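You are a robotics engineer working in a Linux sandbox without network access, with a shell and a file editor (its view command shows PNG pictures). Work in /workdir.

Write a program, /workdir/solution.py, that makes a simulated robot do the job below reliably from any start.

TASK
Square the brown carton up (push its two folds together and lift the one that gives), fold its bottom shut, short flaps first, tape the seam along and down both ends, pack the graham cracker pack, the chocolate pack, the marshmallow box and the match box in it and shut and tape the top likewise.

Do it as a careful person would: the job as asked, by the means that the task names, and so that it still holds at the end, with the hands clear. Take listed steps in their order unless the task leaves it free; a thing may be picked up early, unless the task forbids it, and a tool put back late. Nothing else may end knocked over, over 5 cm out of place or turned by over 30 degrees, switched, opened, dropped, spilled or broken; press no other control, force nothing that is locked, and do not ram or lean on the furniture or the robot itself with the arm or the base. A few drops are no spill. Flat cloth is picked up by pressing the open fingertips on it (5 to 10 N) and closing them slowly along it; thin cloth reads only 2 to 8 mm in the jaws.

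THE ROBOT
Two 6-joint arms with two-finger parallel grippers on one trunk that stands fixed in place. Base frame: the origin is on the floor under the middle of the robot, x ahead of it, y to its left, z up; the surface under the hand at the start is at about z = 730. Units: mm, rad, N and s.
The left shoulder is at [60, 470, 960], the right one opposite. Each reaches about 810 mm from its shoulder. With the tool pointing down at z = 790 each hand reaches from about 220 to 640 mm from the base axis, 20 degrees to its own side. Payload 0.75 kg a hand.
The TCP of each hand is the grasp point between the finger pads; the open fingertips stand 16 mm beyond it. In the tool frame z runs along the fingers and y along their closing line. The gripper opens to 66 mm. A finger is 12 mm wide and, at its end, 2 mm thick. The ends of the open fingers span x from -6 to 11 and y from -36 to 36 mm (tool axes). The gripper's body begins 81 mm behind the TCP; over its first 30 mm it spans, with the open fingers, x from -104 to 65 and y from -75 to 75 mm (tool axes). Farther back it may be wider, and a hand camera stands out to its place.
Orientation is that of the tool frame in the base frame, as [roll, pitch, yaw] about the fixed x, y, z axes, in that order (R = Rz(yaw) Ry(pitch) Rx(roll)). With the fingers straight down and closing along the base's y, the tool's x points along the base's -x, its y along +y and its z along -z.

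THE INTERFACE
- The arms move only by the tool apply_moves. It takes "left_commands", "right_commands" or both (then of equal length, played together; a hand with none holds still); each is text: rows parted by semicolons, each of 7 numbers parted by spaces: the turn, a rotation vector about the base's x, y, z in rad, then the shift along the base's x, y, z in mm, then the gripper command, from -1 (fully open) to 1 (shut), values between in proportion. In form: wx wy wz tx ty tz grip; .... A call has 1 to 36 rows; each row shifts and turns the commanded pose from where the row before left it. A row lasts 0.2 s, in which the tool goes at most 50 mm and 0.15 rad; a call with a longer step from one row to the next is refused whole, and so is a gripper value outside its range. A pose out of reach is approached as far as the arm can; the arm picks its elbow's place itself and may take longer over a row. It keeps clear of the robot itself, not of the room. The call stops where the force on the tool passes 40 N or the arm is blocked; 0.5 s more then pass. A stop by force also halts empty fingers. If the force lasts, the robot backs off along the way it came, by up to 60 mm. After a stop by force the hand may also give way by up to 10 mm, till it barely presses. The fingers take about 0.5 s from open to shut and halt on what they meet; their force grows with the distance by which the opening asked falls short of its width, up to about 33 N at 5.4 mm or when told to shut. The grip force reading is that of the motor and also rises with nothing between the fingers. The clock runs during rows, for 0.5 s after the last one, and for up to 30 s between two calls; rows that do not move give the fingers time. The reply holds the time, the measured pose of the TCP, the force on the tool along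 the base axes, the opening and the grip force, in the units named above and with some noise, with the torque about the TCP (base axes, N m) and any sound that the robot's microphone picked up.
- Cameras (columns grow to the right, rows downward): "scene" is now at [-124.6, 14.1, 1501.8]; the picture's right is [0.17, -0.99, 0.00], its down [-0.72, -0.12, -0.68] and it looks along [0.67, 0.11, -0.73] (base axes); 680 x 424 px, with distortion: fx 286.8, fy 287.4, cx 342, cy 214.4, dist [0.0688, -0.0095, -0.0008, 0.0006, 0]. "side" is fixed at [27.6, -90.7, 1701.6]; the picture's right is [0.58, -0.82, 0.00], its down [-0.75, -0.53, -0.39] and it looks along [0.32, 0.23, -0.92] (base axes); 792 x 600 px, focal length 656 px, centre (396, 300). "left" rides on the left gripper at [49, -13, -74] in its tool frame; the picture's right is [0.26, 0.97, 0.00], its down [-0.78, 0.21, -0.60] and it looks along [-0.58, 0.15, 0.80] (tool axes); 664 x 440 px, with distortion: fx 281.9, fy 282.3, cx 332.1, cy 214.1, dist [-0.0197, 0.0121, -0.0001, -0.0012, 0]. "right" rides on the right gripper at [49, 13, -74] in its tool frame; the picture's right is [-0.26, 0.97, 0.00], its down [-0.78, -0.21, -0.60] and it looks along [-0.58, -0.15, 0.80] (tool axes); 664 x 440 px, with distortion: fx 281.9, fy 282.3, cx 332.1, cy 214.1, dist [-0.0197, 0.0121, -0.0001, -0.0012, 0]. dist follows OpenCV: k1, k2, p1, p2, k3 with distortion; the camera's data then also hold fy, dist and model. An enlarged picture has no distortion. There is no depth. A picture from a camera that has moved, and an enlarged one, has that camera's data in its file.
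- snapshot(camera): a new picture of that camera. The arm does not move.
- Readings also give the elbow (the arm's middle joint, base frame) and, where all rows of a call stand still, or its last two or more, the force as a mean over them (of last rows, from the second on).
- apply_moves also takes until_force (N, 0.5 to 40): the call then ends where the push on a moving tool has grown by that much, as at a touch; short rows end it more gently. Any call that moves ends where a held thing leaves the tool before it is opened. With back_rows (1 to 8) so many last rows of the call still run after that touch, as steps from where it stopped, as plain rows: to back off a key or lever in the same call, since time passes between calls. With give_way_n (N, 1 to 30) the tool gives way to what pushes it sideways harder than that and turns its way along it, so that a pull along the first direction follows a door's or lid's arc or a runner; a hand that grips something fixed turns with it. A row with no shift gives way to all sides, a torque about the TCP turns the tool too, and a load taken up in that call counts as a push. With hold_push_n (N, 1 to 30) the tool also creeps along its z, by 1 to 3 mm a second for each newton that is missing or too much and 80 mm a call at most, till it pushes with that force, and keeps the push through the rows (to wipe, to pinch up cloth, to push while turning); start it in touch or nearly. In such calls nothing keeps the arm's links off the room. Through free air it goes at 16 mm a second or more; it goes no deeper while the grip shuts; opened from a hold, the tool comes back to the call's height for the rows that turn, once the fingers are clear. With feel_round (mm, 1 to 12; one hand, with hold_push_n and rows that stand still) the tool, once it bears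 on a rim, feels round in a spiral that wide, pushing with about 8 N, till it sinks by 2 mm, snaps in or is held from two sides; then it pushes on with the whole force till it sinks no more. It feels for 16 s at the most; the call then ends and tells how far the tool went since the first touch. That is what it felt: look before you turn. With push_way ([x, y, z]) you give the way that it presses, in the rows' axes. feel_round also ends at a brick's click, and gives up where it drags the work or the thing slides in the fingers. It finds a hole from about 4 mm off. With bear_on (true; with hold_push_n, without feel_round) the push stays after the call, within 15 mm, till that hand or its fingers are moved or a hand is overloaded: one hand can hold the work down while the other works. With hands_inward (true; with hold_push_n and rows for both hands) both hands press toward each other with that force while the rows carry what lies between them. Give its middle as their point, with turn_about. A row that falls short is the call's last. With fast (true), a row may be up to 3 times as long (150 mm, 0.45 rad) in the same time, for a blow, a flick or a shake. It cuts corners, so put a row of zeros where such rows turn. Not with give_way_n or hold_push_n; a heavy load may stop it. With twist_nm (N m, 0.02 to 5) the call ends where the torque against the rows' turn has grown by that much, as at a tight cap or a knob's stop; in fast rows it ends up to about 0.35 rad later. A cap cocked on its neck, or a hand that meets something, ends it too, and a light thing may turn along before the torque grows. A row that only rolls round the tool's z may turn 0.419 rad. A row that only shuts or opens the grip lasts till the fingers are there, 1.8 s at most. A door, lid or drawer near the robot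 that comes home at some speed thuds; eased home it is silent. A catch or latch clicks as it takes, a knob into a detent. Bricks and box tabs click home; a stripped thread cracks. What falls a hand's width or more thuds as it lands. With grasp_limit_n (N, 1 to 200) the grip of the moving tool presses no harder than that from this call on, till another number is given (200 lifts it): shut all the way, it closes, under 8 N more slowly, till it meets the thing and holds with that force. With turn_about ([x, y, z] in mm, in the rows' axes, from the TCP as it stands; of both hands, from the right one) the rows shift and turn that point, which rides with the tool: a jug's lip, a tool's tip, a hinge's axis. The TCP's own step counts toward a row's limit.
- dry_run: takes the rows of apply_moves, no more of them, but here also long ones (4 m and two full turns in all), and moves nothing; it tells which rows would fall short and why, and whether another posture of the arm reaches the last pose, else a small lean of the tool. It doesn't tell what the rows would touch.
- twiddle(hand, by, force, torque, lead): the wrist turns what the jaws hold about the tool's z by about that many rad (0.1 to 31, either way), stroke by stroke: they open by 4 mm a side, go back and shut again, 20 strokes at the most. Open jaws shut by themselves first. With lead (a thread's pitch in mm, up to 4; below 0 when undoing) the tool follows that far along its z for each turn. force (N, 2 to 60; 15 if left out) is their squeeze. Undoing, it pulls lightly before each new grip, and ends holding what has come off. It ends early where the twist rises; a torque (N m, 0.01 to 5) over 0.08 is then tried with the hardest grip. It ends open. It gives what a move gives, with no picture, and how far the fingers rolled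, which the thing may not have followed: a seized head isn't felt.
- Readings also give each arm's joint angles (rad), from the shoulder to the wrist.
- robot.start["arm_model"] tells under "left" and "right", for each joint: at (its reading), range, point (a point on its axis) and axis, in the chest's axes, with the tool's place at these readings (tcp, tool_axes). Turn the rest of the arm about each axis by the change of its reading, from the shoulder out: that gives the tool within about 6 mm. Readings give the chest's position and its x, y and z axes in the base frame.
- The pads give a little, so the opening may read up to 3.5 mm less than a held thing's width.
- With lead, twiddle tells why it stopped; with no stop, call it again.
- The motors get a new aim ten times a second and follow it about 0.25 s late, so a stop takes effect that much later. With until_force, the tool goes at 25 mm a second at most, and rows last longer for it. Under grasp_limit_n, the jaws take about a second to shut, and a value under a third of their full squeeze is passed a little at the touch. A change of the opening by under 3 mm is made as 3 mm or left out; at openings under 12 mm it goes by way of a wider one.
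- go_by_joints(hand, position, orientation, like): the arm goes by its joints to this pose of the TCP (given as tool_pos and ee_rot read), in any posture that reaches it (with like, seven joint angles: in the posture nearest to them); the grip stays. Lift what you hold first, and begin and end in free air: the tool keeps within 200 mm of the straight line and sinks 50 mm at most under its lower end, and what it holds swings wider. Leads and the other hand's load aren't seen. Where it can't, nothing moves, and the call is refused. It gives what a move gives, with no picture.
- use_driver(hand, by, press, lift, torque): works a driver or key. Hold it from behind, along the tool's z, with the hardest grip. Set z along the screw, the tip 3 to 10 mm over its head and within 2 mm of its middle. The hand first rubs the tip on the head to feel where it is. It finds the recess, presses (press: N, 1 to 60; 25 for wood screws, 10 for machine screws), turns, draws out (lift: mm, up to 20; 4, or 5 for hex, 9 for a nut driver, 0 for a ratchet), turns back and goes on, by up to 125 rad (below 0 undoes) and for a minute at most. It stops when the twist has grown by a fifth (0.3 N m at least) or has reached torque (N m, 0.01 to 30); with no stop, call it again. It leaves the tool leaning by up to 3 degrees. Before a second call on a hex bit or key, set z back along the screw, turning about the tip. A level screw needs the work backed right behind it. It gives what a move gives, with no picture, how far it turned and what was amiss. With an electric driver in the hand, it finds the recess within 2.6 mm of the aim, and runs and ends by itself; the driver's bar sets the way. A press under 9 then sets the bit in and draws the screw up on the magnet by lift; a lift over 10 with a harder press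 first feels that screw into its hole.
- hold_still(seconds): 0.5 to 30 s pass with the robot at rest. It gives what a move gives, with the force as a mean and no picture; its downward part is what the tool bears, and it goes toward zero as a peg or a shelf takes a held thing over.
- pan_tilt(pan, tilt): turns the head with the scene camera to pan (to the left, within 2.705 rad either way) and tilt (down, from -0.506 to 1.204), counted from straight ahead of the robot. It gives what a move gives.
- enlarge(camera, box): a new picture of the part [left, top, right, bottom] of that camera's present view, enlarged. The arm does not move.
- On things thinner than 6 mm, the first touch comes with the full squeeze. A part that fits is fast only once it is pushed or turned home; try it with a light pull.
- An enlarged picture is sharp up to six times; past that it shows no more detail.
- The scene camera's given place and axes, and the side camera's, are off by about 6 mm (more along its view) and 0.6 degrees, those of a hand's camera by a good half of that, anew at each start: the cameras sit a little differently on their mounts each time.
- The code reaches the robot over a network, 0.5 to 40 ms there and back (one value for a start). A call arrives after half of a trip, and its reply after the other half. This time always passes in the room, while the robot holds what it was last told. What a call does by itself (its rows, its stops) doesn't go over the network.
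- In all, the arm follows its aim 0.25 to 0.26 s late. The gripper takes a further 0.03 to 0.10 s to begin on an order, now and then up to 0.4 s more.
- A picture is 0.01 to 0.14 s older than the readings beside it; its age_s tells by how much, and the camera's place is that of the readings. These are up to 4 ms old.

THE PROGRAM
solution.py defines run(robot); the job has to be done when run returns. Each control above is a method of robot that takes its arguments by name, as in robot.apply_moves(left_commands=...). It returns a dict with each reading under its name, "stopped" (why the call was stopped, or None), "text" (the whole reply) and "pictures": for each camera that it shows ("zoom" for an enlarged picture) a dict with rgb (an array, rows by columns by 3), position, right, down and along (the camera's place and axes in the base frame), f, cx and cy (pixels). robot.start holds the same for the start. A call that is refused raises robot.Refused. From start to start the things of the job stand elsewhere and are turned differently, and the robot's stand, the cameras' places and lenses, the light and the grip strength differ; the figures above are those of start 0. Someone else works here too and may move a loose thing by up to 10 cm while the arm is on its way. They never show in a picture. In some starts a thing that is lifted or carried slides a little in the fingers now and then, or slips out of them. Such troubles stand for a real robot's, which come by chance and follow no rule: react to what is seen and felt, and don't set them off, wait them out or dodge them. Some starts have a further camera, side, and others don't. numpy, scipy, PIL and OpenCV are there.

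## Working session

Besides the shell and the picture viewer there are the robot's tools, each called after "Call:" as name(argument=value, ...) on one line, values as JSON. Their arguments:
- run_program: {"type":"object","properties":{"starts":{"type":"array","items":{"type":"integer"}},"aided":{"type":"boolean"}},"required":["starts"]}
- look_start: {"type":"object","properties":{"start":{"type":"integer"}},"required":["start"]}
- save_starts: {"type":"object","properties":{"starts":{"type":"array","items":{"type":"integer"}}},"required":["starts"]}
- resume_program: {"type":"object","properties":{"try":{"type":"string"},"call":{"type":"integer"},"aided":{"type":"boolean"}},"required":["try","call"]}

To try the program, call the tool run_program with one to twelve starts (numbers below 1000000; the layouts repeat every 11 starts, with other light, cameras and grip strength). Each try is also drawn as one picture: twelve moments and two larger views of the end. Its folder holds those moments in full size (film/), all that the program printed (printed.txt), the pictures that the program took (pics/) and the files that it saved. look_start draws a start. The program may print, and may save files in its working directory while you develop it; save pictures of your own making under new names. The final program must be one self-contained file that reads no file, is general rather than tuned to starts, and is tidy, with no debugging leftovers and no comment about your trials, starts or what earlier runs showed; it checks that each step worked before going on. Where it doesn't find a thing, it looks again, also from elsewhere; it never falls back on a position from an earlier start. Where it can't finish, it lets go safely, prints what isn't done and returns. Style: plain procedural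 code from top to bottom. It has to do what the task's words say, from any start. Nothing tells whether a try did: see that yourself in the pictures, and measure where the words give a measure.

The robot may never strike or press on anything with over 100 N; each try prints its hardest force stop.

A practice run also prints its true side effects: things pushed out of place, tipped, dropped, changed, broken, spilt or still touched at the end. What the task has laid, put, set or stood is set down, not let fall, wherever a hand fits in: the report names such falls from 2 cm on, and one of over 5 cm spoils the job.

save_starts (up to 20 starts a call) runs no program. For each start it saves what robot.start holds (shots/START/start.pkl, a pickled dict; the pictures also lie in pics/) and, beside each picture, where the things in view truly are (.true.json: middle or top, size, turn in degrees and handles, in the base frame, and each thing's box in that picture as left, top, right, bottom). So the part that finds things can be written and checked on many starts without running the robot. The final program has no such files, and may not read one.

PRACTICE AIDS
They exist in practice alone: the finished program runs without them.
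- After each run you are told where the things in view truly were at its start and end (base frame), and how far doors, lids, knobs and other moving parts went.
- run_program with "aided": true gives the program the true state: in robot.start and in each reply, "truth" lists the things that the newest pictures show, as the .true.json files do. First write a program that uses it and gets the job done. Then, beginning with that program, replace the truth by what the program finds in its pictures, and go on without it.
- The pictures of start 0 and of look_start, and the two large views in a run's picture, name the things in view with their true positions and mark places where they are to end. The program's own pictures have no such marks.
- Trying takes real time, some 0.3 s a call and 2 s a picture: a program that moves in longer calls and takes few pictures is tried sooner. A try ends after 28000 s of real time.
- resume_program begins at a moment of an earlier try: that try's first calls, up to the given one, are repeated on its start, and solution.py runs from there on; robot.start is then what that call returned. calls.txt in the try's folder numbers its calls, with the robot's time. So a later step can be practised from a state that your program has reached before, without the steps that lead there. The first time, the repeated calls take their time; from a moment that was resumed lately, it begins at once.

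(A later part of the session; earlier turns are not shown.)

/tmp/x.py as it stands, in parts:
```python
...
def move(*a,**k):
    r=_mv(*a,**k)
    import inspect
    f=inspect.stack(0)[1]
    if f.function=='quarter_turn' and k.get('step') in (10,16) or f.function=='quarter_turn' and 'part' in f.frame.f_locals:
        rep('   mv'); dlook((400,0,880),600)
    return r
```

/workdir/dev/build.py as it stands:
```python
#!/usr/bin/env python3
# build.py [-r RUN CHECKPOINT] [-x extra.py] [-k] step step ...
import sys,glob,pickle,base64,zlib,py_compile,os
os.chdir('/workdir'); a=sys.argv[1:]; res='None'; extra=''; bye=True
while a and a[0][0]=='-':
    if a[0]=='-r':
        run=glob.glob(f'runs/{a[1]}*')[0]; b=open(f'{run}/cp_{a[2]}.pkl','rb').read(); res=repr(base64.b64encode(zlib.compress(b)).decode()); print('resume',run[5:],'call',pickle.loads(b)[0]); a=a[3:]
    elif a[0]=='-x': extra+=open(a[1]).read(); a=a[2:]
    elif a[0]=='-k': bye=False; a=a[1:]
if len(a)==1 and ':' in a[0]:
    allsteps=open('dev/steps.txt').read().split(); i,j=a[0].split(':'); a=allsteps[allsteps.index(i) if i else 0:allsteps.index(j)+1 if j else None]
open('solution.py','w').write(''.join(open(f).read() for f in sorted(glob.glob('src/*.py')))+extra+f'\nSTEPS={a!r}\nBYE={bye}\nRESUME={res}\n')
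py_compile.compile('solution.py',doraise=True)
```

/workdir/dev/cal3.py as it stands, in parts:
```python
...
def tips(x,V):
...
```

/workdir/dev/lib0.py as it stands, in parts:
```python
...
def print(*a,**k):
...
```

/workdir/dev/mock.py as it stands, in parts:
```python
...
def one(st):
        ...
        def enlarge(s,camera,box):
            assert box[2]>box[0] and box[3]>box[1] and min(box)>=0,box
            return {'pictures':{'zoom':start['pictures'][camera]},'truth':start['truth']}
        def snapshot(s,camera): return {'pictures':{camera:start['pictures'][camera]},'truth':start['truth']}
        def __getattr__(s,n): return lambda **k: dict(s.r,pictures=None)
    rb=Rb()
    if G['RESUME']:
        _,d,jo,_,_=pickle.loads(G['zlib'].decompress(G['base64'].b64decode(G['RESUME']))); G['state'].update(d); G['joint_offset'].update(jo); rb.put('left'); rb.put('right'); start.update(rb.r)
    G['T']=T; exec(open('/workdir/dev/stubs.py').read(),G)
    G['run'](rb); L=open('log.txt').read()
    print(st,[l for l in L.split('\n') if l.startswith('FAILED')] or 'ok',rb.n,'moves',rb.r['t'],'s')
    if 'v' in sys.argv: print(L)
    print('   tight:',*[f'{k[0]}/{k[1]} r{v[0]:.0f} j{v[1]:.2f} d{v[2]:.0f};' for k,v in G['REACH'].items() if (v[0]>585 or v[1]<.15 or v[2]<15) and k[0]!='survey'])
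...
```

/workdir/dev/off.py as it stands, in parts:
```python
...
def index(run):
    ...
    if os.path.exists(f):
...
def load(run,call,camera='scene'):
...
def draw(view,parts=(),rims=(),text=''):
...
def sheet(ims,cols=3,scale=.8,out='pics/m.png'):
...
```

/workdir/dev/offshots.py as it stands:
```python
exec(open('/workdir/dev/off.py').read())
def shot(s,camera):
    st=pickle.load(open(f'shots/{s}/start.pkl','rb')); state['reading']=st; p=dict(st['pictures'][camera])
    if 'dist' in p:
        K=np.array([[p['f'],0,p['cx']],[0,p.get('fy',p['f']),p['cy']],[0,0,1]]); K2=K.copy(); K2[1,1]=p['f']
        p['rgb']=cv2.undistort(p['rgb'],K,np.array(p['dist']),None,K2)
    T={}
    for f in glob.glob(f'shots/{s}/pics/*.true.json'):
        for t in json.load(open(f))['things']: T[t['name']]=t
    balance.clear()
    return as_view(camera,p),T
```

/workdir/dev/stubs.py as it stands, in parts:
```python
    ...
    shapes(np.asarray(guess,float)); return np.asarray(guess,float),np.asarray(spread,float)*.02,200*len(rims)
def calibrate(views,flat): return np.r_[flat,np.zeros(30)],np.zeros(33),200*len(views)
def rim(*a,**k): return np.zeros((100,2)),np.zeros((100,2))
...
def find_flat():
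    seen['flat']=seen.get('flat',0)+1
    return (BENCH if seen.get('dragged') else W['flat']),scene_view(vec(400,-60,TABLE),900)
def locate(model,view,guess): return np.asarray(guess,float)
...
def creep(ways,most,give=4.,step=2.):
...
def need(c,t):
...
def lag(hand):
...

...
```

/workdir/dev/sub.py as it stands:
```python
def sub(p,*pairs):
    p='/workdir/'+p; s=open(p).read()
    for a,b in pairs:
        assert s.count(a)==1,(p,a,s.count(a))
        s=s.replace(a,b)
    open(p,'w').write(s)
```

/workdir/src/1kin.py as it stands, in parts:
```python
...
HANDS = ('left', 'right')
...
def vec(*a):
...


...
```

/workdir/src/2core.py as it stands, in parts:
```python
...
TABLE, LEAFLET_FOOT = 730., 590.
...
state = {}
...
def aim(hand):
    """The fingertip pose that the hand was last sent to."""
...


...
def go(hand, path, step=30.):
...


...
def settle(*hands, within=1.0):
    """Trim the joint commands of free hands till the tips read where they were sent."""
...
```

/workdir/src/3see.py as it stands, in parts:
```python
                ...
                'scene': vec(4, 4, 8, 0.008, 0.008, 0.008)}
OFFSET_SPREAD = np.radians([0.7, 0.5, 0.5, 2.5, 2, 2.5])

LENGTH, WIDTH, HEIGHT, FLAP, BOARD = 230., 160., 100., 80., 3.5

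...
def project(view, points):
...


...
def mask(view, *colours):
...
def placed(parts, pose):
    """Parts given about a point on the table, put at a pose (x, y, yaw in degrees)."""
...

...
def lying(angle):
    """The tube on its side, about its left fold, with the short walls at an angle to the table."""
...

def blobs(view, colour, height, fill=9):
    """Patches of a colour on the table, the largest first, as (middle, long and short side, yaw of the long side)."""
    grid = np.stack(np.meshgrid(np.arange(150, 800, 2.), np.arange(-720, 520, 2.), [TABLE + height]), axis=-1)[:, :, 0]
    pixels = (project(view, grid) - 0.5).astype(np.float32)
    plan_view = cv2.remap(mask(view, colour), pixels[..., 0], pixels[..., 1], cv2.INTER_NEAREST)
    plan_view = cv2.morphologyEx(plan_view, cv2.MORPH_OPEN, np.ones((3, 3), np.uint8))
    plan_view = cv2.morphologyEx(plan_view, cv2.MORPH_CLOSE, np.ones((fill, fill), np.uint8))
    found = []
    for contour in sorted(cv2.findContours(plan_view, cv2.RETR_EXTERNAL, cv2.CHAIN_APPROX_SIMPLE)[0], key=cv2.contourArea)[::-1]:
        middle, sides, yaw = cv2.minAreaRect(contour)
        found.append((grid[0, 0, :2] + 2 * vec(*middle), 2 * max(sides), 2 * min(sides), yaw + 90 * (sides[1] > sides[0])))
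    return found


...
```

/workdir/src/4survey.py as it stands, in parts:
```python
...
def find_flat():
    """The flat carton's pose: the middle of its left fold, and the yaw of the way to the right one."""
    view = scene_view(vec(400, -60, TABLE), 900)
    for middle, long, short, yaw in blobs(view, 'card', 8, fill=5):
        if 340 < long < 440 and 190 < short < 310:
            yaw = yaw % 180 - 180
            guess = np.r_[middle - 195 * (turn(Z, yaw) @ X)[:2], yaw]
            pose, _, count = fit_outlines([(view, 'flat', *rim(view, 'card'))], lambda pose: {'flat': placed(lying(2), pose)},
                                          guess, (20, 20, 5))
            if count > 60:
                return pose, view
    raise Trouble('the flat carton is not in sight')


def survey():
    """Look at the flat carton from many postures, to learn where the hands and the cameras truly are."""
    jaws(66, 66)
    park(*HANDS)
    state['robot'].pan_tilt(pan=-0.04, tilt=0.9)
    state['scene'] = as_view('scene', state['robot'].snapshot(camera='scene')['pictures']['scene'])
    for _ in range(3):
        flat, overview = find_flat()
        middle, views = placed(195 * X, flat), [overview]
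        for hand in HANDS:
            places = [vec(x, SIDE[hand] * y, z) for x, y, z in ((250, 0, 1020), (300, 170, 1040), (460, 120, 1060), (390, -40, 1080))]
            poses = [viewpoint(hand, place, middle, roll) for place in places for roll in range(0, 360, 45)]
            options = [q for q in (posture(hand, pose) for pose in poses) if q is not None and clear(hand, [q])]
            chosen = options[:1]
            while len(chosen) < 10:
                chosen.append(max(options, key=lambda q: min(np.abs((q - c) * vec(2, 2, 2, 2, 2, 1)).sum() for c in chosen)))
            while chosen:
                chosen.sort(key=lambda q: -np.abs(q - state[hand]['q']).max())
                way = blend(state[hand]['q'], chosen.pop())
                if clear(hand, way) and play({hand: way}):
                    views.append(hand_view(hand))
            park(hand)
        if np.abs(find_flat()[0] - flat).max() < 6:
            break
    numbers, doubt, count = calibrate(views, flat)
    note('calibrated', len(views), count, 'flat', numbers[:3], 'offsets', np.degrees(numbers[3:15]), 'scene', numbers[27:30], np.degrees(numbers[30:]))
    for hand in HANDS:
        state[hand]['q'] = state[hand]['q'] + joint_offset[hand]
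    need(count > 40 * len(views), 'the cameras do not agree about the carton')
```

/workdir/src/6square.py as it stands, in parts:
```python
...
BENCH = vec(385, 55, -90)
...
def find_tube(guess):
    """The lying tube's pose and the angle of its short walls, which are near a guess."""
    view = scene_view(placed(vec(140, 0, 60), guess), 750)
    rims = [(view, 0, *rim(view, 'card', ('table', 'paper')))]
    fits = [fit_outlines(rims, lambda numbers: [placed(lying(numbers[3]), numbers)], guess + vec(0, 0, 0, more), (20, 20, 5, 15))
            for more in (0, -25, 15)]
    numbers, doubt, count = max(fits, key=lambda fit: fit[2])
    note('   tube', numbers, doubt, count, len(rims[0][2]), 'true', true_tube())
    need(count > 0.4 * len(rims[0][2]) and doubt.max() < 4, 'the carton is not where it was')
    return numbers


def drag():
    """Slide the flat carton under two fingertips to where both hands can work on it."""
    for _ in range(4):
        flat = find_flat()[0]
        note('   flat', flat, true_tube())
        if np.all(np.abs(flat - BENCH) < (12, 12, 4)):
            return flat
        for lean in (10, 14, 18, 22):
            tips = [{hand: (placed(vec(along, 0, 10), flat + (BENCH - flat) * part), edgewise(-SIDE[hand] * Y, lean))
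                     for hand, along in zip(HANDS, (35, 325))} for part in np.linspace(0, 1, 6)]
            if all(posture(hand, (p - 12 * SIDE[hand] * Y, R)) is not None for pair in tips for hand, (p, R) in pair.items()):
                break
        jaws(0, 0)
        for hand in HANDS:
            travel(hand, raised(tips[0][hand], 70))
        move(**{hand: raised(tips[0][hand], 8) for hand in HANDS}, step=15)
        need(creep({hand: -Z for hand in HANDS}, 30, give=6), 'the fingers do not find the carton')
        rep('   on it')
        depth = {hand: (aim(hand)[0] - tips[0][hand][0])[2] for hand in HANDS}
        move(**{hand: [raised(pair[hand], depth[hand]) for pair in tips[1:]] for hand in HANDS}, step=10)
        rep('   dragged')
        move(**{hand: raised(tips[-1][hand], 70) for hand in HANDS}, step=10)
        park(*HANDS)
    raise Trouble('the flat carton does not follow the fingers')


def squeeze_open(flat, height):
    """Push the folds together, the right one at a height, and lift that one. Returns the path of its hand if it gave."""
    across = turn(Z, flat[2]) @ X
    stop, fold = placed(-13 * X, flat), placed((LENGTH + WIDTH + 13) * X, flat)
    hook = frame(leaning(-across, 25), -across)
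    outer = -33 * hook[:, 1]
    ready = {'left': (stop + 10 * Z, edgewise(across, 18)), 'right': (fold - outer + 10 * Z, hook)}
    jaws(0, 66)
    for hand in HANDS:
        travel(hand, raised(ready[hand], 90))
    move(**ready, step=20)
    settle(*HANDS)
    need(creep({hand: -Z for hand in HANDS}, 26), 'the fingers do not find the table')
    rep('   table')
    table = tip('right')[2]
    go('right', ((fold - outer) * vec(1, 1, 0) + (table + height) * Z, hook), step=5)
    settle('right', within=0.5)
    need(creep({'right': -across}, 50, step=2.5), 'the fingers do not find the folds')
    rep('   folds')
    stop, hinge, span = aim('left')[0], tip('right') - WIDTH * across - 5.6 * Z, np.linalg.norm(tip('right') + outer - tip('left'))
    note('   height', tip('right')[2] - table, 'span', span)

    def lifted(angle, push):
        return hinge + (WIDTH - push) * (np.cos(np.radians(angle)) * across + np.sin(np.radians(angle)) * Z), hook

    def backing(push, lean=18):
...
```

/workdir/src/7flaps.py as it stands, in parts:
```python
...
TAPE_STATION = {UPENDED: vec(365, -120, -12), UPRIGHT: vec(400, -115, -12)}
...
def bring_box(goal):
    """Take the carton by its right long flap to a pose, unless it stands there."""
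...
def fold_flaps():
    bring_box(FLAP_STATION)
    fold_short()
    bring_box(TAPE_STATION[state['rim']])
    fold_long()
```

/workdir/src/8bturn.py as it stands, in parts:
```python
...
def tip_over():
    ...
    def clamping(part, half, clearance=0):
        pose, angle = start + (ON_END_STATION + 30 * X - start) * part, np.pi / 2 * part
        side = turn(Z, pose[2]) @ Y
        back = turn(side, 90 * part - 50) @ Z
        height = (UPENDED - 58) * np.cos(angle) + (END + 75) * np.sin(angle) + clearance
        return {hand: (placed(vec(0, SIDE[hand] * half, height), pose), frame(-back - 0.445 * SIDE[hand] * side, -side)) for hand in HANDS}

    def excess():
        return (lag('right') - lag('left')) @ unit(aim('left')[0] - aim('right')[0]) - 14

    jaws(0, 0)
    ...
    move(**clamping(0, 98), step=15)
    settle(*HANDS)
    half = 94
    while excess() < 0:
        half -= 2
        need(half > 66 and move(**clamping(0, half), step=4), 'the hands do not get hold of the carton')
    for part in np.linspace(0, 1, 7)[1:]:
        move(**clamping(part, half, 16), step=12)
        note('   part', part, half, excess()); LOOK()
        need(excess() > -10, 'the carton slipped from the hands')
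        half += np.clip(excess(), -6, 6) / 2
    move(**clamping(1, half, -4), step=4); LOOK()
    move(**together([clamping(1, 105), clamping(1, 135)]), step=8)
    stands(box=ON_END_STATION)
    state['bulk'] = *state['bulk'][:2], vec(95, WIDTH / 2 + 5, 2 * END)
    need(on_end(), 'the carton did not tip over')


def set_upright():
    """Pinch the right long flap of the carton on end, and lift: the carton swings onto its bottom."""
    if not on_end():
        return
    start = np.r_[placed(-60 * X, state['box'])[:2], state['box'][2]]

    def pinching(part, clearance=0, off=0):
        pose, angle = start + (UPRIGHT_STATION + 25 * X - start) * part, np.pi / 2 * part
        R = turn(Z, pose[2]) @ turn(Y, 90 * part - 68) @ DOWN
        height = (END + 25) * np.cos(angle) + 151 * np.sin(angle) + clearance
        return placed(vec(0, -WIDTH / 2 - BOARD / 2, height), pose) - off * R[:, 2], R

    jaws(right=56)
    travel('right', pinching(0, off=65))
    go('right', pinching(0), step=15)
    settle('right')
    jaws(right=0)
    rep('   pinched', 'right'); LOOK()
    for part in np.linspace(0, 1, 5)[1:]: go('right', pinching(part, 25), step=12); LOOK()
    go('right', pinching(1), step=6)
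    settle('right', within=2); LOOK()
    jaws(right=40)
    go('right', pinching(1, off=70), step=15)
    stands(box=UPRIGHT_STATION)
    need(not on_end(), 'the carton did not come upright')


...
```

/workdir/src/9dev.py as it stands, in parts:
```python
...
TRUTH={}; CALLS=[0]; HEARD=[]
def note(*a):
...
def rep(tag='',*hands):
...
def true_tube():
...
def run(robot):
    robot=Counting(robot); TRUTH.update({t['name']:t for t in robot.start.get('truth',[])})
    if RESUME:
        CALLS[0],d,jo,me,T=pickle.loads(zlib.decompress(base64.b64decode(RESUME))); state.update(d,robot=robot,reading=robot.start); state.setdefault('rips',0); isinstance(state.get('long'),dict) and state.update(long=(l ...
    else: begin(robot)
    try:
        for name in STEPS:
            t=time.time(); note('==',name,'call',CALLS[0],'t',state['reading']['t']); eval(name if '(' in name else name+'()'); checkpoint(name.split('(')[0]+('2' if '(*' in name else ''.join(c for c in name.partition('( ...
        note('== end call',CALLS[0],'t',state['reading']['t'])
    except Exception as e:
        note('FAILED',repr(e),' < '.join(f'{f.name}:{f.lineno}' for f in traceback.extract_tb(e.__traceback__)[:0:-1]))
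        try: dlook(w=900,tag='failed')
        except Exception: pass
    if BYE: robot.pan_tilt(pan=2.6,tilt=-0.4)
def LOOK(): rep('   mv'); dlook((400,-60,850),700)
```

View /workdir/pics/m.png

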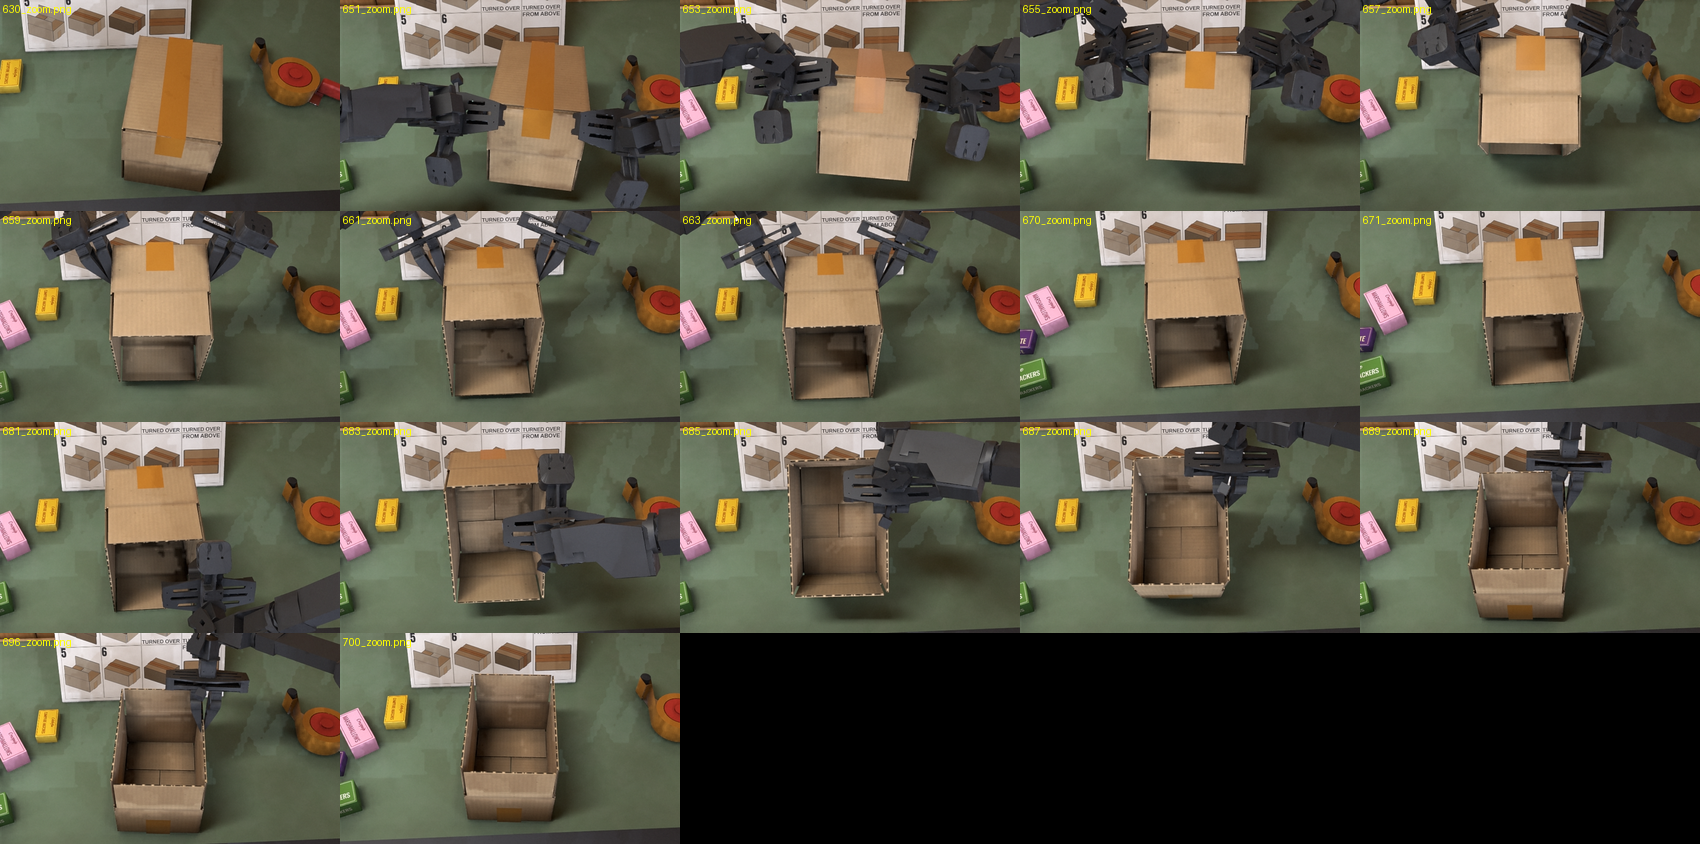

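```bash
cd /workdir; python3 - <<'E'
exec(open('dev/sub.py').read())
sub('src/8bturn.py',("90 * part - 50)","82 * part - 42)"),("excess()); LOOK()","excess())"),("step=4); LOOK()","step=4)"),("'right'); LOOK()\n    for part in np.linspace(0, 1, 5)[1:]: go('right', pinching(part, 25), step=12); LOOK()","'right')\n    go('right', [pinching(part, 25) for part in np.linspace(0, 1, 5)[1:]], step=12)"),
 ("    settle('right', within=2); LOOK()\n","    rep('   upright', 'right')\n"),("+ 151 * np.sin(angle)","+ 153 * np.sin(angle)"))
sub('src/3see.py',('''    pixels = (project(view, grid) - 0.5).astype(np.float32)
    plan_view = cv2.remap(mask(view, colour), pixels[..., 0], pixels[..., 1], cv2.INTER_NEAREST)
''','''    pixels = (project(view, grid) - 0.5).astype(np.float32)
    plan_view, table = (cv2.remap(mask(view, name), pixels[..., 0], pixels[..., 1], cv2.INTER_NEAREST) for name in (colour, 'table'))
    table = cv2.morphologyEx(table, cv2.MORPH_OPEN, np.ones((11, 11), np.uint8))
    if table.any():
        plan_view &= cv2.fillConvexPoly(table, cv2.convexHull(cv2.findNonZero(table)), 1)
'''))
E
cat > /tmp/t.py <<'E'
exec(open('/workdir/dev/offshots.py').read())
ix=index('093_start14'); print([(k,r[1]) for k,r in ix.items()])
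v=load('093_start14',min(k for k,r in ix.items() if k>2 and r[1]=='scene' ) if 0 else sorted(ix)[1])
print([ (np.round(m),l,s,round(y)) for m,l,s,y in blobs(v,'card',8,fill=5)[:3]])
scene_view=lambda *a: v
p,_=find_flat(); print(p,true_tube())
ims=[draw(v,placed(lying(2),p))]
for s in range(31):
    v,T=shot(s,'scene'); TRUTH.update(T); state['now']=T
    g=np.stack(np.meshgrid(np.arange(150,400,2.),np.arange(-400,400,2.),[TABLE]),-1)[:,:,0]; px=(project(v,g)-.5).astype(np.float32)
    t=cv2.morphologyEx(cv2.remap(mask(v,'table'),px[...,0],px[...,1],cv2.INTER_NEAREST),cv2.MORPH_OPEN,np.ones((7,7),np.uint8))
    c=cv2.remap(mask(v,'card'),px[...,0],px[...,1],cv2.INTER_NEAREST)
    e=[150+2*np.argmax(t[r]) for r in (10,30,370,390) if t[r].any()]
    b=blobs(v,'card',8,fill=5)[:1]
    print(s,'edge',e,[(np.round(m),round(l),round(s_)) for m,l,s_,y in b],true_tube()[:3])
sheet(ims,1,1)
E
python3 -W ignore /tmp/t.py
```

```text
[(7, 'scene'), (8, 'scene'), (9, 'scene')]
[(array([406., -93.]), 394.73211669921875, 267.1515808105469, 115), (array([ 715., -361.]), 70.93562316894531, 30.82542610168457, 158), (array([ 793., -220.]), 88.0, 10.0, 90)]
[324.9  84.8 -65.8] [342.2  96.1 -66.   -1.    0. ]
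0 edge [np.int64(232), np.int64(232), np.int64(232), np.int64(232)] [(array([ 387., -115.]), 398, 273)] [392.   85.7 -94. ]
1 edge [np.int64(222), np.int64(222), np.int64(222), np.int64(222)] [(array([416., -51.]), 399, 268)] [314.4 119.4 -57. ]
2 edge [np.int64(222), np.int64(222), np.int64(224), np.int64(224)] [(array([ 451., -189.]), 418, 401)] [ 494.8   20.6 -119. ]
3 edge [np.int64(262), np.int64(260), np.int64(264), np.int64(264)] [(array([409., -85.]), 402, 277)] [342.2  96.1 -66. ]
4 edge [np.int64(226), np.int64(224), np.int64(230), np.int64(230)] [(array([405., -81.]), 397, 274)] [396.  110.9 -88. ]
5 edge [np.int64(228), np.int64(226), np.int64(276), np.int64(228)] [(array([440., -45.]), 401, 278)] [400.  145.3 -80. ]
6 edge [np.int64(226), np.int64(226), np.int64(238), np.int64(238)] [(array([399., -52.]), 399, 275)] [384.  154.9 -88. ]
7 edge [np.int64(224), np.int64(224), np.int64(230), np.int64(230)] [(array([426., -67.]), 397, 277)] [452.  129.6 -99. ]
8 edge [np.int64(230), np.int64(230), np.int64(228)] [(array([401., -61.]), 395, 270)] [326.9 125.6 -68. ]
9 edge [np.int64(236), np.int64(236), np.int64(234), np.int64(236)] [(array([349., -59.]), 398, 246)] [344.  128.8 -93. ]
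10 edge [np.int64(300), np.int64(298), np.int64(290), np.int64(290)] [(array([479., -73.]), 397, 275)] [460. 125. -90.]
11 edge [np.int64(218), np.int64(218), np.int64(220), np.int64(218)] [(array([ 373., -116.]), 404, 276)] [392.   85.7 -94. ]
12 edge [np.int64(218), np.int64(218), np.int64(220), np.int64(220)] [(array([413., -43.]), 398, 270)] [314.4 119.4 -57. ]
13 edge [np.int64(228), np.int64(230), np.int64(234), np.int64(234)] [(array([ 443., -170.]), 414, 367)] [ 494.8   20.6 -119. ]
14 edge [np.int64(270), np.int64(270), np.int64(268), np.int64(268)] [(array([412., -98.]), 398, 271)] [342.2  96.1 -66. ]
15 edge [np.int64(260), np.int64(242), np.int64(232), np.int64(232)] [(array([413., -81.]), 397, 273)] [396.  110.9 -88. ]
16 edge [np.int64(234), np.int64(230), np.int64(284), np.int64(232)] [(array([441., -35.]), 400, 274)] [400.  145.3 -80. ]
17 edge [np.int64(228), np.int64(228), np.int64(234), np.int64(230)] [(array([395., -50.]), 397, 271)] [384.  154.9 -88. ]
18 edge [np.int64(292), np.int64(300), np.int64(224), np.int64(222)] [(array([421., -81.]), 401, 277)] [452.  129.6 -99. ]
19 edge [np.int64(216), np.int64(216), np.int64(220), np.int64(220)] [(array([393., -51.]), 401, 273)] [326.9 125.6 -68. ]
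20 edge [np.int64(232), np.int64(230), np.int64(226), np.int64(222)] [(array([348., -61.]), 402, 256)] [344.  128.8 -93. ]
21 edge [np.int64(288), np.int64(288), np.int64(280), np.int64(282)] [(array([473., -59.]), 399, 278)] [460. 125. -90.]
22 edge [np.int64(230), np.int64(230), np.int64(232), np.int64(230)] [(array([ 381., -108.]), 400, 270)] [460. 125. -90.]
23 edge [np.int64(230), np.int64(232), np.int64(234), np.int64(234)] [(array([428., -45.]), 409, 280)] [314.4 119.4 -57. ]
24 edge [np.int64(222), np.int64(224), np.int64(228), np.int64(228)] [(array([ 433., -176.]), 414, 357)] [ 494.8   20.6 -119. ]
25 edge [np.int64(278), np.int64(280), np.int64(284), np.int64(284)] [(array([427., -82.]), 400, 280)] [342.2  96.1 -66. ]
26 edge [np.int64(302), np.int64(338), np.int64(230), np.int64(230)] [(array([405., -77.]), 395, 273)] [396.  110.9 -88. ]
27 edge [np.int64(236), np.int64(234), np.int64(280), np.int64(232)] [(array([443., -44.]), 398, 274)] [400.  145.3 -80. ]
28 edge [np.int64(218), np.int64(218), np.int64(222), np.int64(222)] [(array([387., -42.]), 396, 271)] [384.  154.9 -88. ]
29 edge [np.int64(224), np.int64(224), np.int64(226), np.int64(226)] [(array([425., -70.]), 402, 280)] [452.  129.6 -99. ]
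30 edge [np.int64(230), np.int64(228), np.int64(220), np.int64(220)] [(array([400., -59.]), 400, 270)] [326.9 125.6 -68. ]
```

View /workdir/pics/m.png

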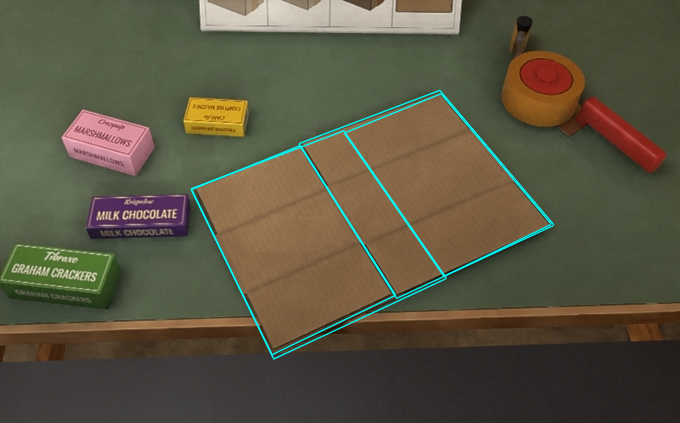

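```bash
cd /workdir; cat > /tmp/t.py <<'E'
exec(open('/workdir/dev/offshots.py').read())
ims=[]
for s in (2,13,24):
    v,T=shot(s,'scene'); im=v['rgb'].copy(); m=mask(v,'card')>0; im[m]=(im[m]*.5+vec(127,0,127)).astype(np.uint8); ims.append(cv2.resize(im[90:330,200:600],None,fx=1.5,fy=1.5))
v=load('093_start13',7); im=v['rgb'].copy(); m=mask(v,'card')>0; im[m]=(im[m]*.5+vec(127,0,127)).astype(np.uint8); ims.append(im)
sheet(ims,2,1)
E
python3 -W ignore /tmp/t.py
```

```text
(no output)
```

View /workdir/pics/m.png

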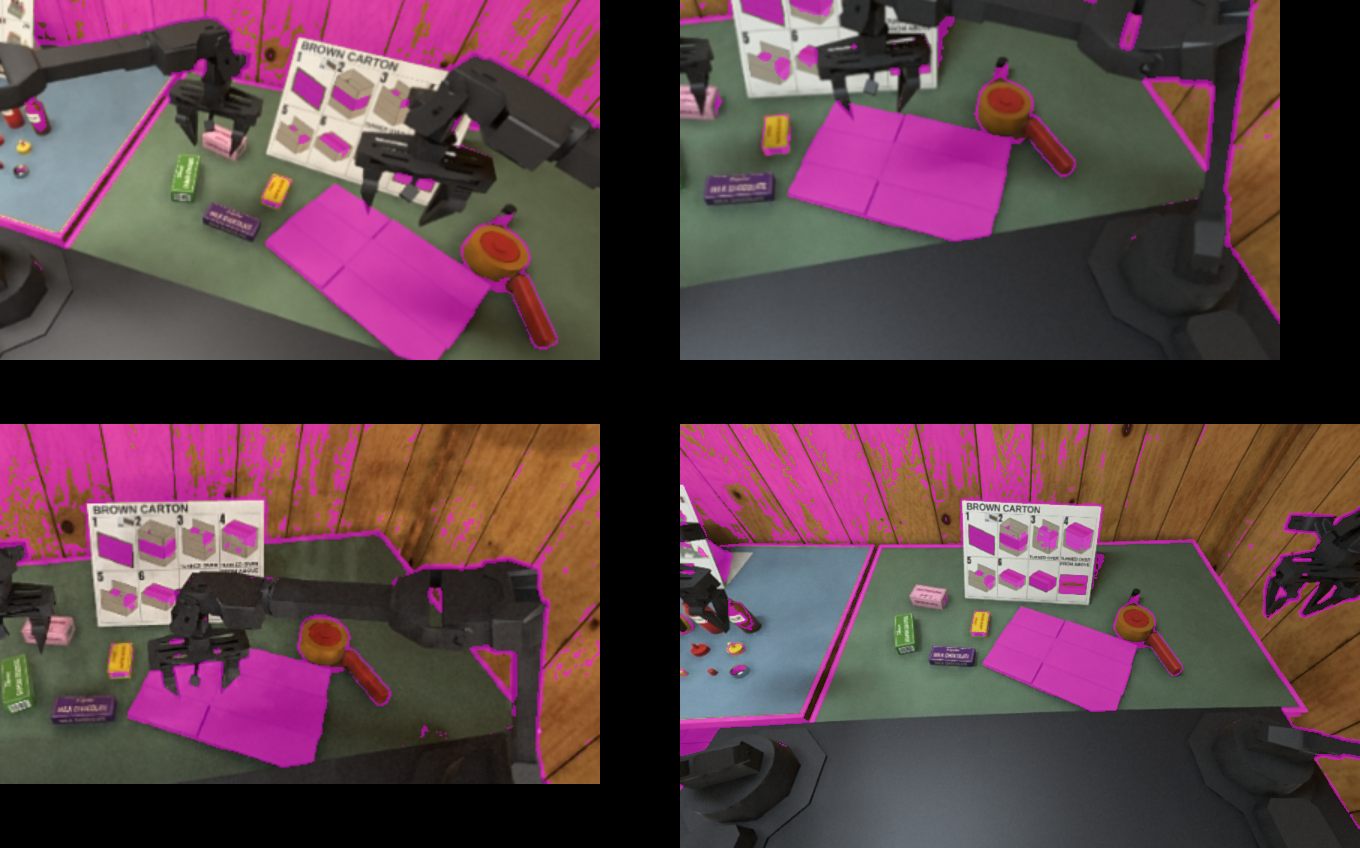

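```bash
cd /workdir; python3 - <<'E'
exec(open('dev/sub.py').read())
s=open('src/3see.py').read()
a=s.index('def blobs('); b=s.index('def calibrate')
s=s[:a]+'''def tidied(cells, least, fill=1):
    """A mask without its specks and gaps."""
    cells = cv2.morphologyEx(cells, cv2.MORPH_OPEN, np.ones((least, least), np.uint8))
    return cv2.morphologyEx(cells, cv2.MORPH_CLOSE, np.ones((fill, fill), np.uint8))


def plan_view(view, colour, height):
    """In which cells of the plan a colour is seen, if it lies at a height above the table."""
    pixels = (project(view, PLAN + height * Z) - 0.5).astype(np.float32)
    return cv2.remap(mask(view, colour), pixels[..., 0], pixels[..., 1], cv2.INTER_NEAREST)


def table_top(view, height=0):
    """The cells of the plan that have the table behind them."""
    cells = tidied(plan_view(view, 'table', height), 11)
    return cv2.fillConvexPoly(cells, cv2.convexHull(cv2.findNonZero(cells)), 1) if cells.any() else cells


def blobs(view, colour, height, fill=9, least=3):
    """Patches of a colour on the table, the largest first, as (middle, long and short side, yaw of the long side)."""
    cells = tidied(tidied(plan_view(view, colour, height) & table_top(view, height), 3, fill), least)
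    found = []
    for contour in sorted(cv2.findContours(cells, cv2.RETR_EXTERNAL, cv2.CHAIN_APPROX_SIMPLE)[0], key=cv2.contourArea)[::-1]:
        middle, sides, yaw = cv2.minAreaRect(contour)
        found.append((PLAN[0, 0, :2] + 2 * vec(*middle), 2 * max(sides), 2 * min(sides), yaw + 90 * (sides[1] > sides[0])))
    return found


'''+s[b:]
open('src/3see.py','w').write(s)
sub('src/3see.py',("OFFSET_SPREAD = np.radians([0.7, 0.5, 0.5, 2.5, 2, 2.5])\n","OFFSET_SPREAD = np.radians([0.7, 0.5, 0.5, 2.5, 2, 2.5])\nPLAN = np.stack(np.meshgrid(np.arange(150, 860, 2.), np.arange(-720, 560, 2.), [TABLE]), axis=-1)[:, :, 0]\n"))
sub('src/4survey.py',("blobs(view, 'card', 8, fill=5)","blobs(view, 'card', 8, fill=7, least=19)"),
 ("    need(count > 40 * len(views), 'the cameras do not agree about the carton')\n","    need(count > 40 * len(views), 'the cameras do not agree about the carton')\n    state['edge'] = np.median(PLAN[0, table_top(overview)[np.abs(PLAN[:, 0, 1] + 60) < 200].argmax(axis=1), 0])\n    note('edge', state['edge'])\n"))
sub('src/7flaps.py',("    bring_box(TAPE_STATION[state['rim']])\n","    station = TAPE_STATION[state['rim']]\n    bring_box(np.r_[np.clip(state['edge'] + 100, station[0], 400), station[1:]])\n"))
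sub('src/9dev.py',("state.setdefault('rips',0);","state.setdefault('rips',0); state.setdefault('edge',230);"))
open('dev/stubs.py','a').write('''
def table_top(view,height=0): return (PLAN[...,0]>float(__import__('os').environ.get('EDGE',230))).astype(np.uint8)
''')
E
cat > /tmp/t.py <<'E'
exec(open('/workdir/dev/offshots.py').read())
for s in range(31):
    v,T=shot(s,'scene'); TRUTH.update(T); state['now']=T
    b=blobs(v,'card',8,fill=7,least=19)[:1]
    print(s,np.median(PLAN[0, table_top(v)[np.abs(PLAN[:, 0, 1] + 60) < 200].argmax(axis=1), 0]),[(round(l),round(s_)) for m,l,s_,y in b],end='; ')
E
python3 -W ignore /tmp/t.py; python3 dev/build.py :; EDGE=300 python3 -W ignore dev/mock.py 10;  python3 -W ignore dev/mock.py 10; grep -n "flat\|on it\|dragged\|table\|folds\|span\|height\|tube" runs/093_start1[13]/log.txt | cut -c1-200
```

```text
0 230.0 [(396, 273)]; 1 222.0 [(398, 268)]; 2 222.0 [(396, 280)]; 3 260.0 [(402, 277)]; 4 226.0 [(395, 271)]; 5 226.0 [(401, 278)]; 6 230.0 [(398, 274)]; 7 224.0 [(397, 277)]; 8 228.0 [(395, 270)]; 9 232.0 [(395, 247)]; 10 292.0 [(395, 271)]; 11 218.0 [(402, 273)]; 12 218.0 [(398, 270)]; 13 230.0 [(400, 280)]; 14 268.0 [(398, 271)]; 15 232.0 [(397, 273)]; 16 228.0 [(400, 274)]; 17 228.0 [(397, 270)]; 18 222.0 [(401, 276)]; 19 216.0 [(401, 273)]; 20 226.0 [(396, 256)]; 21 284.0 [(396, 273)]; 22 228.0 [(399, 269)]; 23 230.0 [(409, 280)]; 24 226.0 [(394, 277)]; 25 280.0 [(400, 275)]; 26 228.0 [(395, 269)]; 27 232.0 [(398, 273)]; 28 218.0 [(396, 271)]; 29 224.0 [(403, 277)]; 30 222.0 [(400, 270)]; 10 ok 423 moves 1030.7 s
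   tight: take/l r572 j0.12 d55; carry/l r594 j0.14 d55; fold_short/r r588 j0.27 d204; tape_far_end/r r592 j0.57 d219; set_upright/r r589 j0.24 d15; stow/l r594 j0.15 d85;
10 ok 423 moves 1030.3 s
   tight: take/l r572 j0.12 d55; carry/l r594 j0.14 d55; fold_short/r r588 j0.27 d204; set_upright/r r589 j0.24 d15; stow/l r594 j0.15 d85;
runs/093_start11/log.txt:2:calibrated 21 2351 flat [393.7  89.9 -93.8] offsets [-0.4  0.6 -0.3  2.9  0.4 -3.2  0.6  0.4 -0.5  0.3 -1.4  1.3] scene [-1.1 -2.   5.7] [ 0.3 -0.3  0. ]
runs/093_start11/log.txt:31:   flat [393.2  90.  -93.8] [392.   85.7 -94.   -1.    0. ]
runs/093_start11/log.txt:32:   on it l tip[389.2  52.8 740.5] err[-1.7 -2.3  6.5] F[-6. 10. 11.] gap0 r tip[ 370.5 -235.   740.4] err[-1.3 -0.7  6.4] F[-10.  -9.  23.] gap0
runs/093_start11/log.txt:33:   dragged l tip[385.8  19.1 737.7] err[ 0.8 -0.9  3.7] F[-5.  7.  5.] gap0 r tip[ 388.8 -264.6  742.7] err[3.8 5.4 8.7] F[3. 5. 5.] gap0
runs/093_start11/log.txt:34:   flat [382.8  58.2 -88.8] [382.  57. -89.  -1.   0.]
runs/093_start11/log.txt:35:   table l tip[385.3  68.7 732.4] err[ 2.8 -2.5  4.4] F[-4.  3.  4.] gap0 r tip[ 394.2 -313.8  744.7] err[3.2 0.9 4.7] F[-9. -6. 16.] gap66
runs/093_start11/log.txt:36:   folds l tip[386.4  68.3 732.2] err[ 3.9 -2.9  4.2] F[-3.  4.  6.] gap0 r tip[ 394.8 -299.5  754.7] err[ 4.3 -4.8  0. ] F[-4. -7.  4.] gap66
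runs/093_start11/log.txt:37:   height 10.0 span 398.0
runs/093_start11/log.txt:39:   span -0.4
runs/093_start11/log.txt:40:   flat [386.8  60.2 -89.1] [385.  59. -89.  -1.   0.]
runs/093_start11/log.txt:41:   table l tip[388.3  69.4 732.3] err[ 1.6 -3.8  4.3] F[-3.  3.  4.] gap0 r tip[ 395.6 -312.9  744.8] err[ 3.2 -0.   4.8] F[-12.  -7.  23.] gap66
runs/093_start11/log.txt:42:   folds l tip[389.   69.1 732. ] err[ 2.3 -4.1  4. ] F[-2.  5.  6.] gap0 r tip[ 395.6 -298.5  752.6] err[ 3.5 -5.7 -0.6] F[-5. -9.  5.] gap66
runs/093_start11/log.txt:43:   height 7.9 span 397.7
runs/093_start11/log.txt:45:   span -0.3
runs/093_start11/log.txt:46:   flat [393.5  65.2 -90.1] [392.  61. -90.  -1.   0.]
runs/093_start11/log.txt:47:   table l tip[396.2  77.4 728.5] err[ 2.6 -0.8  4.5] F[-7.  7. 10.] gap0 r tip[ 393.4 -307.   744.6] err[0.5 0.9 4.6] F[-15.  -8.  25.] gap66
runs/093_start11/log.txt:48:   folds l tip[397.8  75.9 729.1] err[ 4.3 -2.3  5.1] F[-4.  5.  9.] gap0 r tip[ 397.6 -292.6  755.7] err[ 4.7 -4.7 -0.4] F[-3. -7.  3.] gap66
runs/093_start11/log.txt:49:   height 11.1 span 398.6
runs/093_start11/log.txt:51:   span -6.9
runs/093_start11/log.txt:54:   tube [395.7  67.3 -89.1  91.9] [1.1 2.2 0.4 0.8] 106 221 true [394.  63. -89.  -1.   0.]
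runs/093_start13/log.txt:2:calibrated 21 1862 flat [ 492.2   20.6 -118.5] offsets [ 0.1  0.2  0.1 -0.   0.   3.5 -0.7 -0.1  0.1  1.9  0.3 -1.7] scene [ 2.   1.1 -4.1] [-0.2  0.5 -0.1]
runs/093_start13/log.txt:37:   flat [ 492.6   20.5 -118.6] [ 494.8   20.6 -119.    -1.     0. ]
runs/093_start13/log.txt:38:   on it l tip[476.1 -11.9 743. ] err[ 0.2 -1.6  7. ] F[-6.  8.  5.] gap0 r tip[ 341.7 -260.7  740.2] err[4.8 4.1 6.2] F[-8. -8. 20.] gap0
runs/093_start13/log.txt:39:   dragged l tip[385.4  18.1 743.6] err[ 0.4 -1.9  7.6] F[ 6. -7. -1.] gap0 r tip[ 387.  -267.1  740. ] err[2.  2.9 6. ] F[-9. -3. 16.] gap0
runs/093_start13/log.txt:40:   flat [419.1  51.5 -96.9] [420.   52.1 -97.   -1.    0. ]
runs/093_start13/log.txt:41:   on it l tip[414.   15.8 742.4] err[-0.9 -1.   6.4] F[-3.  5.  8.] gap0 r tip[ 380.  -270.4  739.4] err[0.  0.7 7.4] F[-10.  -9.  24.] gap0
runs/093_start13/log.txt:42:   dragged l tip[388.1  20.1 742.9] err[3.1 0.1 6.9] F[ 7. -6.  0.] gap0 r tip[ 388.7 -267.4  739.4] err[3.7 2.6 7.4] F[-6. -5. 15.] gap0
runs/093_start13/log.txt:43:   flat [401.2  57.9 -91.9] [402.   57.9 -92.   -1.    0. ]
runs/093_start13/log.txt:44:   on it l tip[398.6  22.  742.7] err[-1.4 -0.9  6.7] F[-2.  5.  8.] gap0 r tip[ 389.6 -267.7  739.1] err[-0.6 -0.8  7.1] F[-12. -10.  23.] gap0
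runs/093_start13/log.txt:45:   dragged l tip[388.1  19.9 743. ] err[ 3.1 -0.1  7. ] F[ 7. -6.  0.] gap0 r tip[ 391.9 -267.4  739.7] err[6.9 2.6 7.7] F[6. 2. 4.] gap0
runs/093_start13/log.txt:46:   flat [398.1  57.8 -91.3] [399.  57. -91.  -1.   0.]
runs/093_start13/log.txt:47:   on it l tip[392.9  23.2 742.3] err[-4.5  0.4  6.3] F[-6.  9. 11.] gap0 r tip[ 392.2 -267.2  739.3] err[ 1.2 -0.1  7.3] F[-10. -10.  25.] gap0
runs/093_start13/log.txt:48:   dragged l tip[387.   21.3 743.2] err[2.  1.3 7.2] F[ 7. -7. -2.] gap0 r tip[ 392.3 -267.3  739.7] err[7.3 2.7 7.7] F[5. 2. 4.] gap0
runs/093_start13/log.txt:49:FAILED Trouble('the flat carton does not follow the fingers') drag:912 < square:955 < <module>:1
```

```bash
cd /workdir; python3 - <<'E'
exec(open('dev/sub.py').read())
sub('src/6square.py',("for _ in range(4):\n        flat = find_flat()[0]","for _ in range(7):\n        flat = find_flat()[0]"),("< (12, 12, 4)","< (16, 16, 4.5)"),
("tips[0][hand][0])[2] for hand","tips[0][hand][0])[2] - 4 for hand"),
("for pair in tips[1:]] for hand in HANDS}, step=10)\n","for pair in tips] for hand in HANDS}, step=10)\n        move(**{hand: (aim(hand)[0] + np.clip(lag(hand), -8, 8) * vec(1, 1, 0), aim(hand)[1]) for hand in HANDS}, step=4)\n"),
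("placed(-13 * X, flat), placed((LENGTH + WIDTH + 13) * X, flat)","placed(-21 * X, flat), placed((LENGTH + WIDTH + 16) * X, flat)"),
("creep({'right': -across}, 50, step=2.5)","creep({'right': -across}, 62, step=2.5)"),
("count > 0.4 * len(rims[0][2]) and doubt.max() < 4","count > 45 and doubt.max() < 4"))
sub('dev/stubs.py',("return (BENCH if seen.get('dragged')","return (BENCH+eval(__import__('os').environ.get('OFF','0')) if seen.get('dragged')"))
E
python3 dev/build.py survey square stand_up; for o in "15,15,4" "15,-15,4" "15,15,-4" "15,-15,-4" "-15,15,4" "-15,-15,4" "-15,15,-4" "-15,-15,-4"; do echo -n "$o: "; OFF="vec($o)" python3 -W ignore dev/mock.py 2 | tr '\n' ' '; echo; done; grep -n "tube" runs/09[3]*/log.txt runs/08[4-8]*/log.txt | cut -c1-170
```

```text
15,15,4: 2 ok 64 moves 202.0 s    tight: drag/l r580 j0.07 d120; 
15,-15,4: 2 ok 64 moves 202.0 s    tight: drag/l r580 j0.07 d120; 
15,15,-4: 2 ok 64 moves 200.8 s    tight: drag/l r580 j0.07 d120; 
15,-15,-4: 2 ok 64 moves 200.8 s    tight: drag/l r580 j0.07 d120; 
-15,15,4: 2 ok 64 moves 202.2 s    tight: drag/l r580 j0.07 d120; 
-15,-15,4: 2 ok 64 moves 202.2 s    tight: drag/l r580 j0.07 d120; 
-15,15,-4: 2 ok 64 moves 201.0 s    tight: drag/l r580 j0.07 d120; 
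-15,-15,-4: 2 ok 64 moves 201.2 s    tight: drag/l r580 j0.07 d120; 
runs/093_start11/log.txt:54:   tube [395.7  67.3 -89.1  91.9] [1.1 2.2 0.4 0.8] 106 221 true [394.  63. -89.  -1.   0.]
runs/093_start12/log.txt:39:   tube [393.4  60.4 -88.6  92.1] [1.3 2.  0.4 0.7] 139 226 true [397.  60. -89.  -1.   0.]
runs/084_start8/log.txt:37:   tube [395.8  54.  -87.6  94.9] [1.2 3.  0.5 1.1] 113 233 true [394.   63.8 -87.   -1.    0. ]
```

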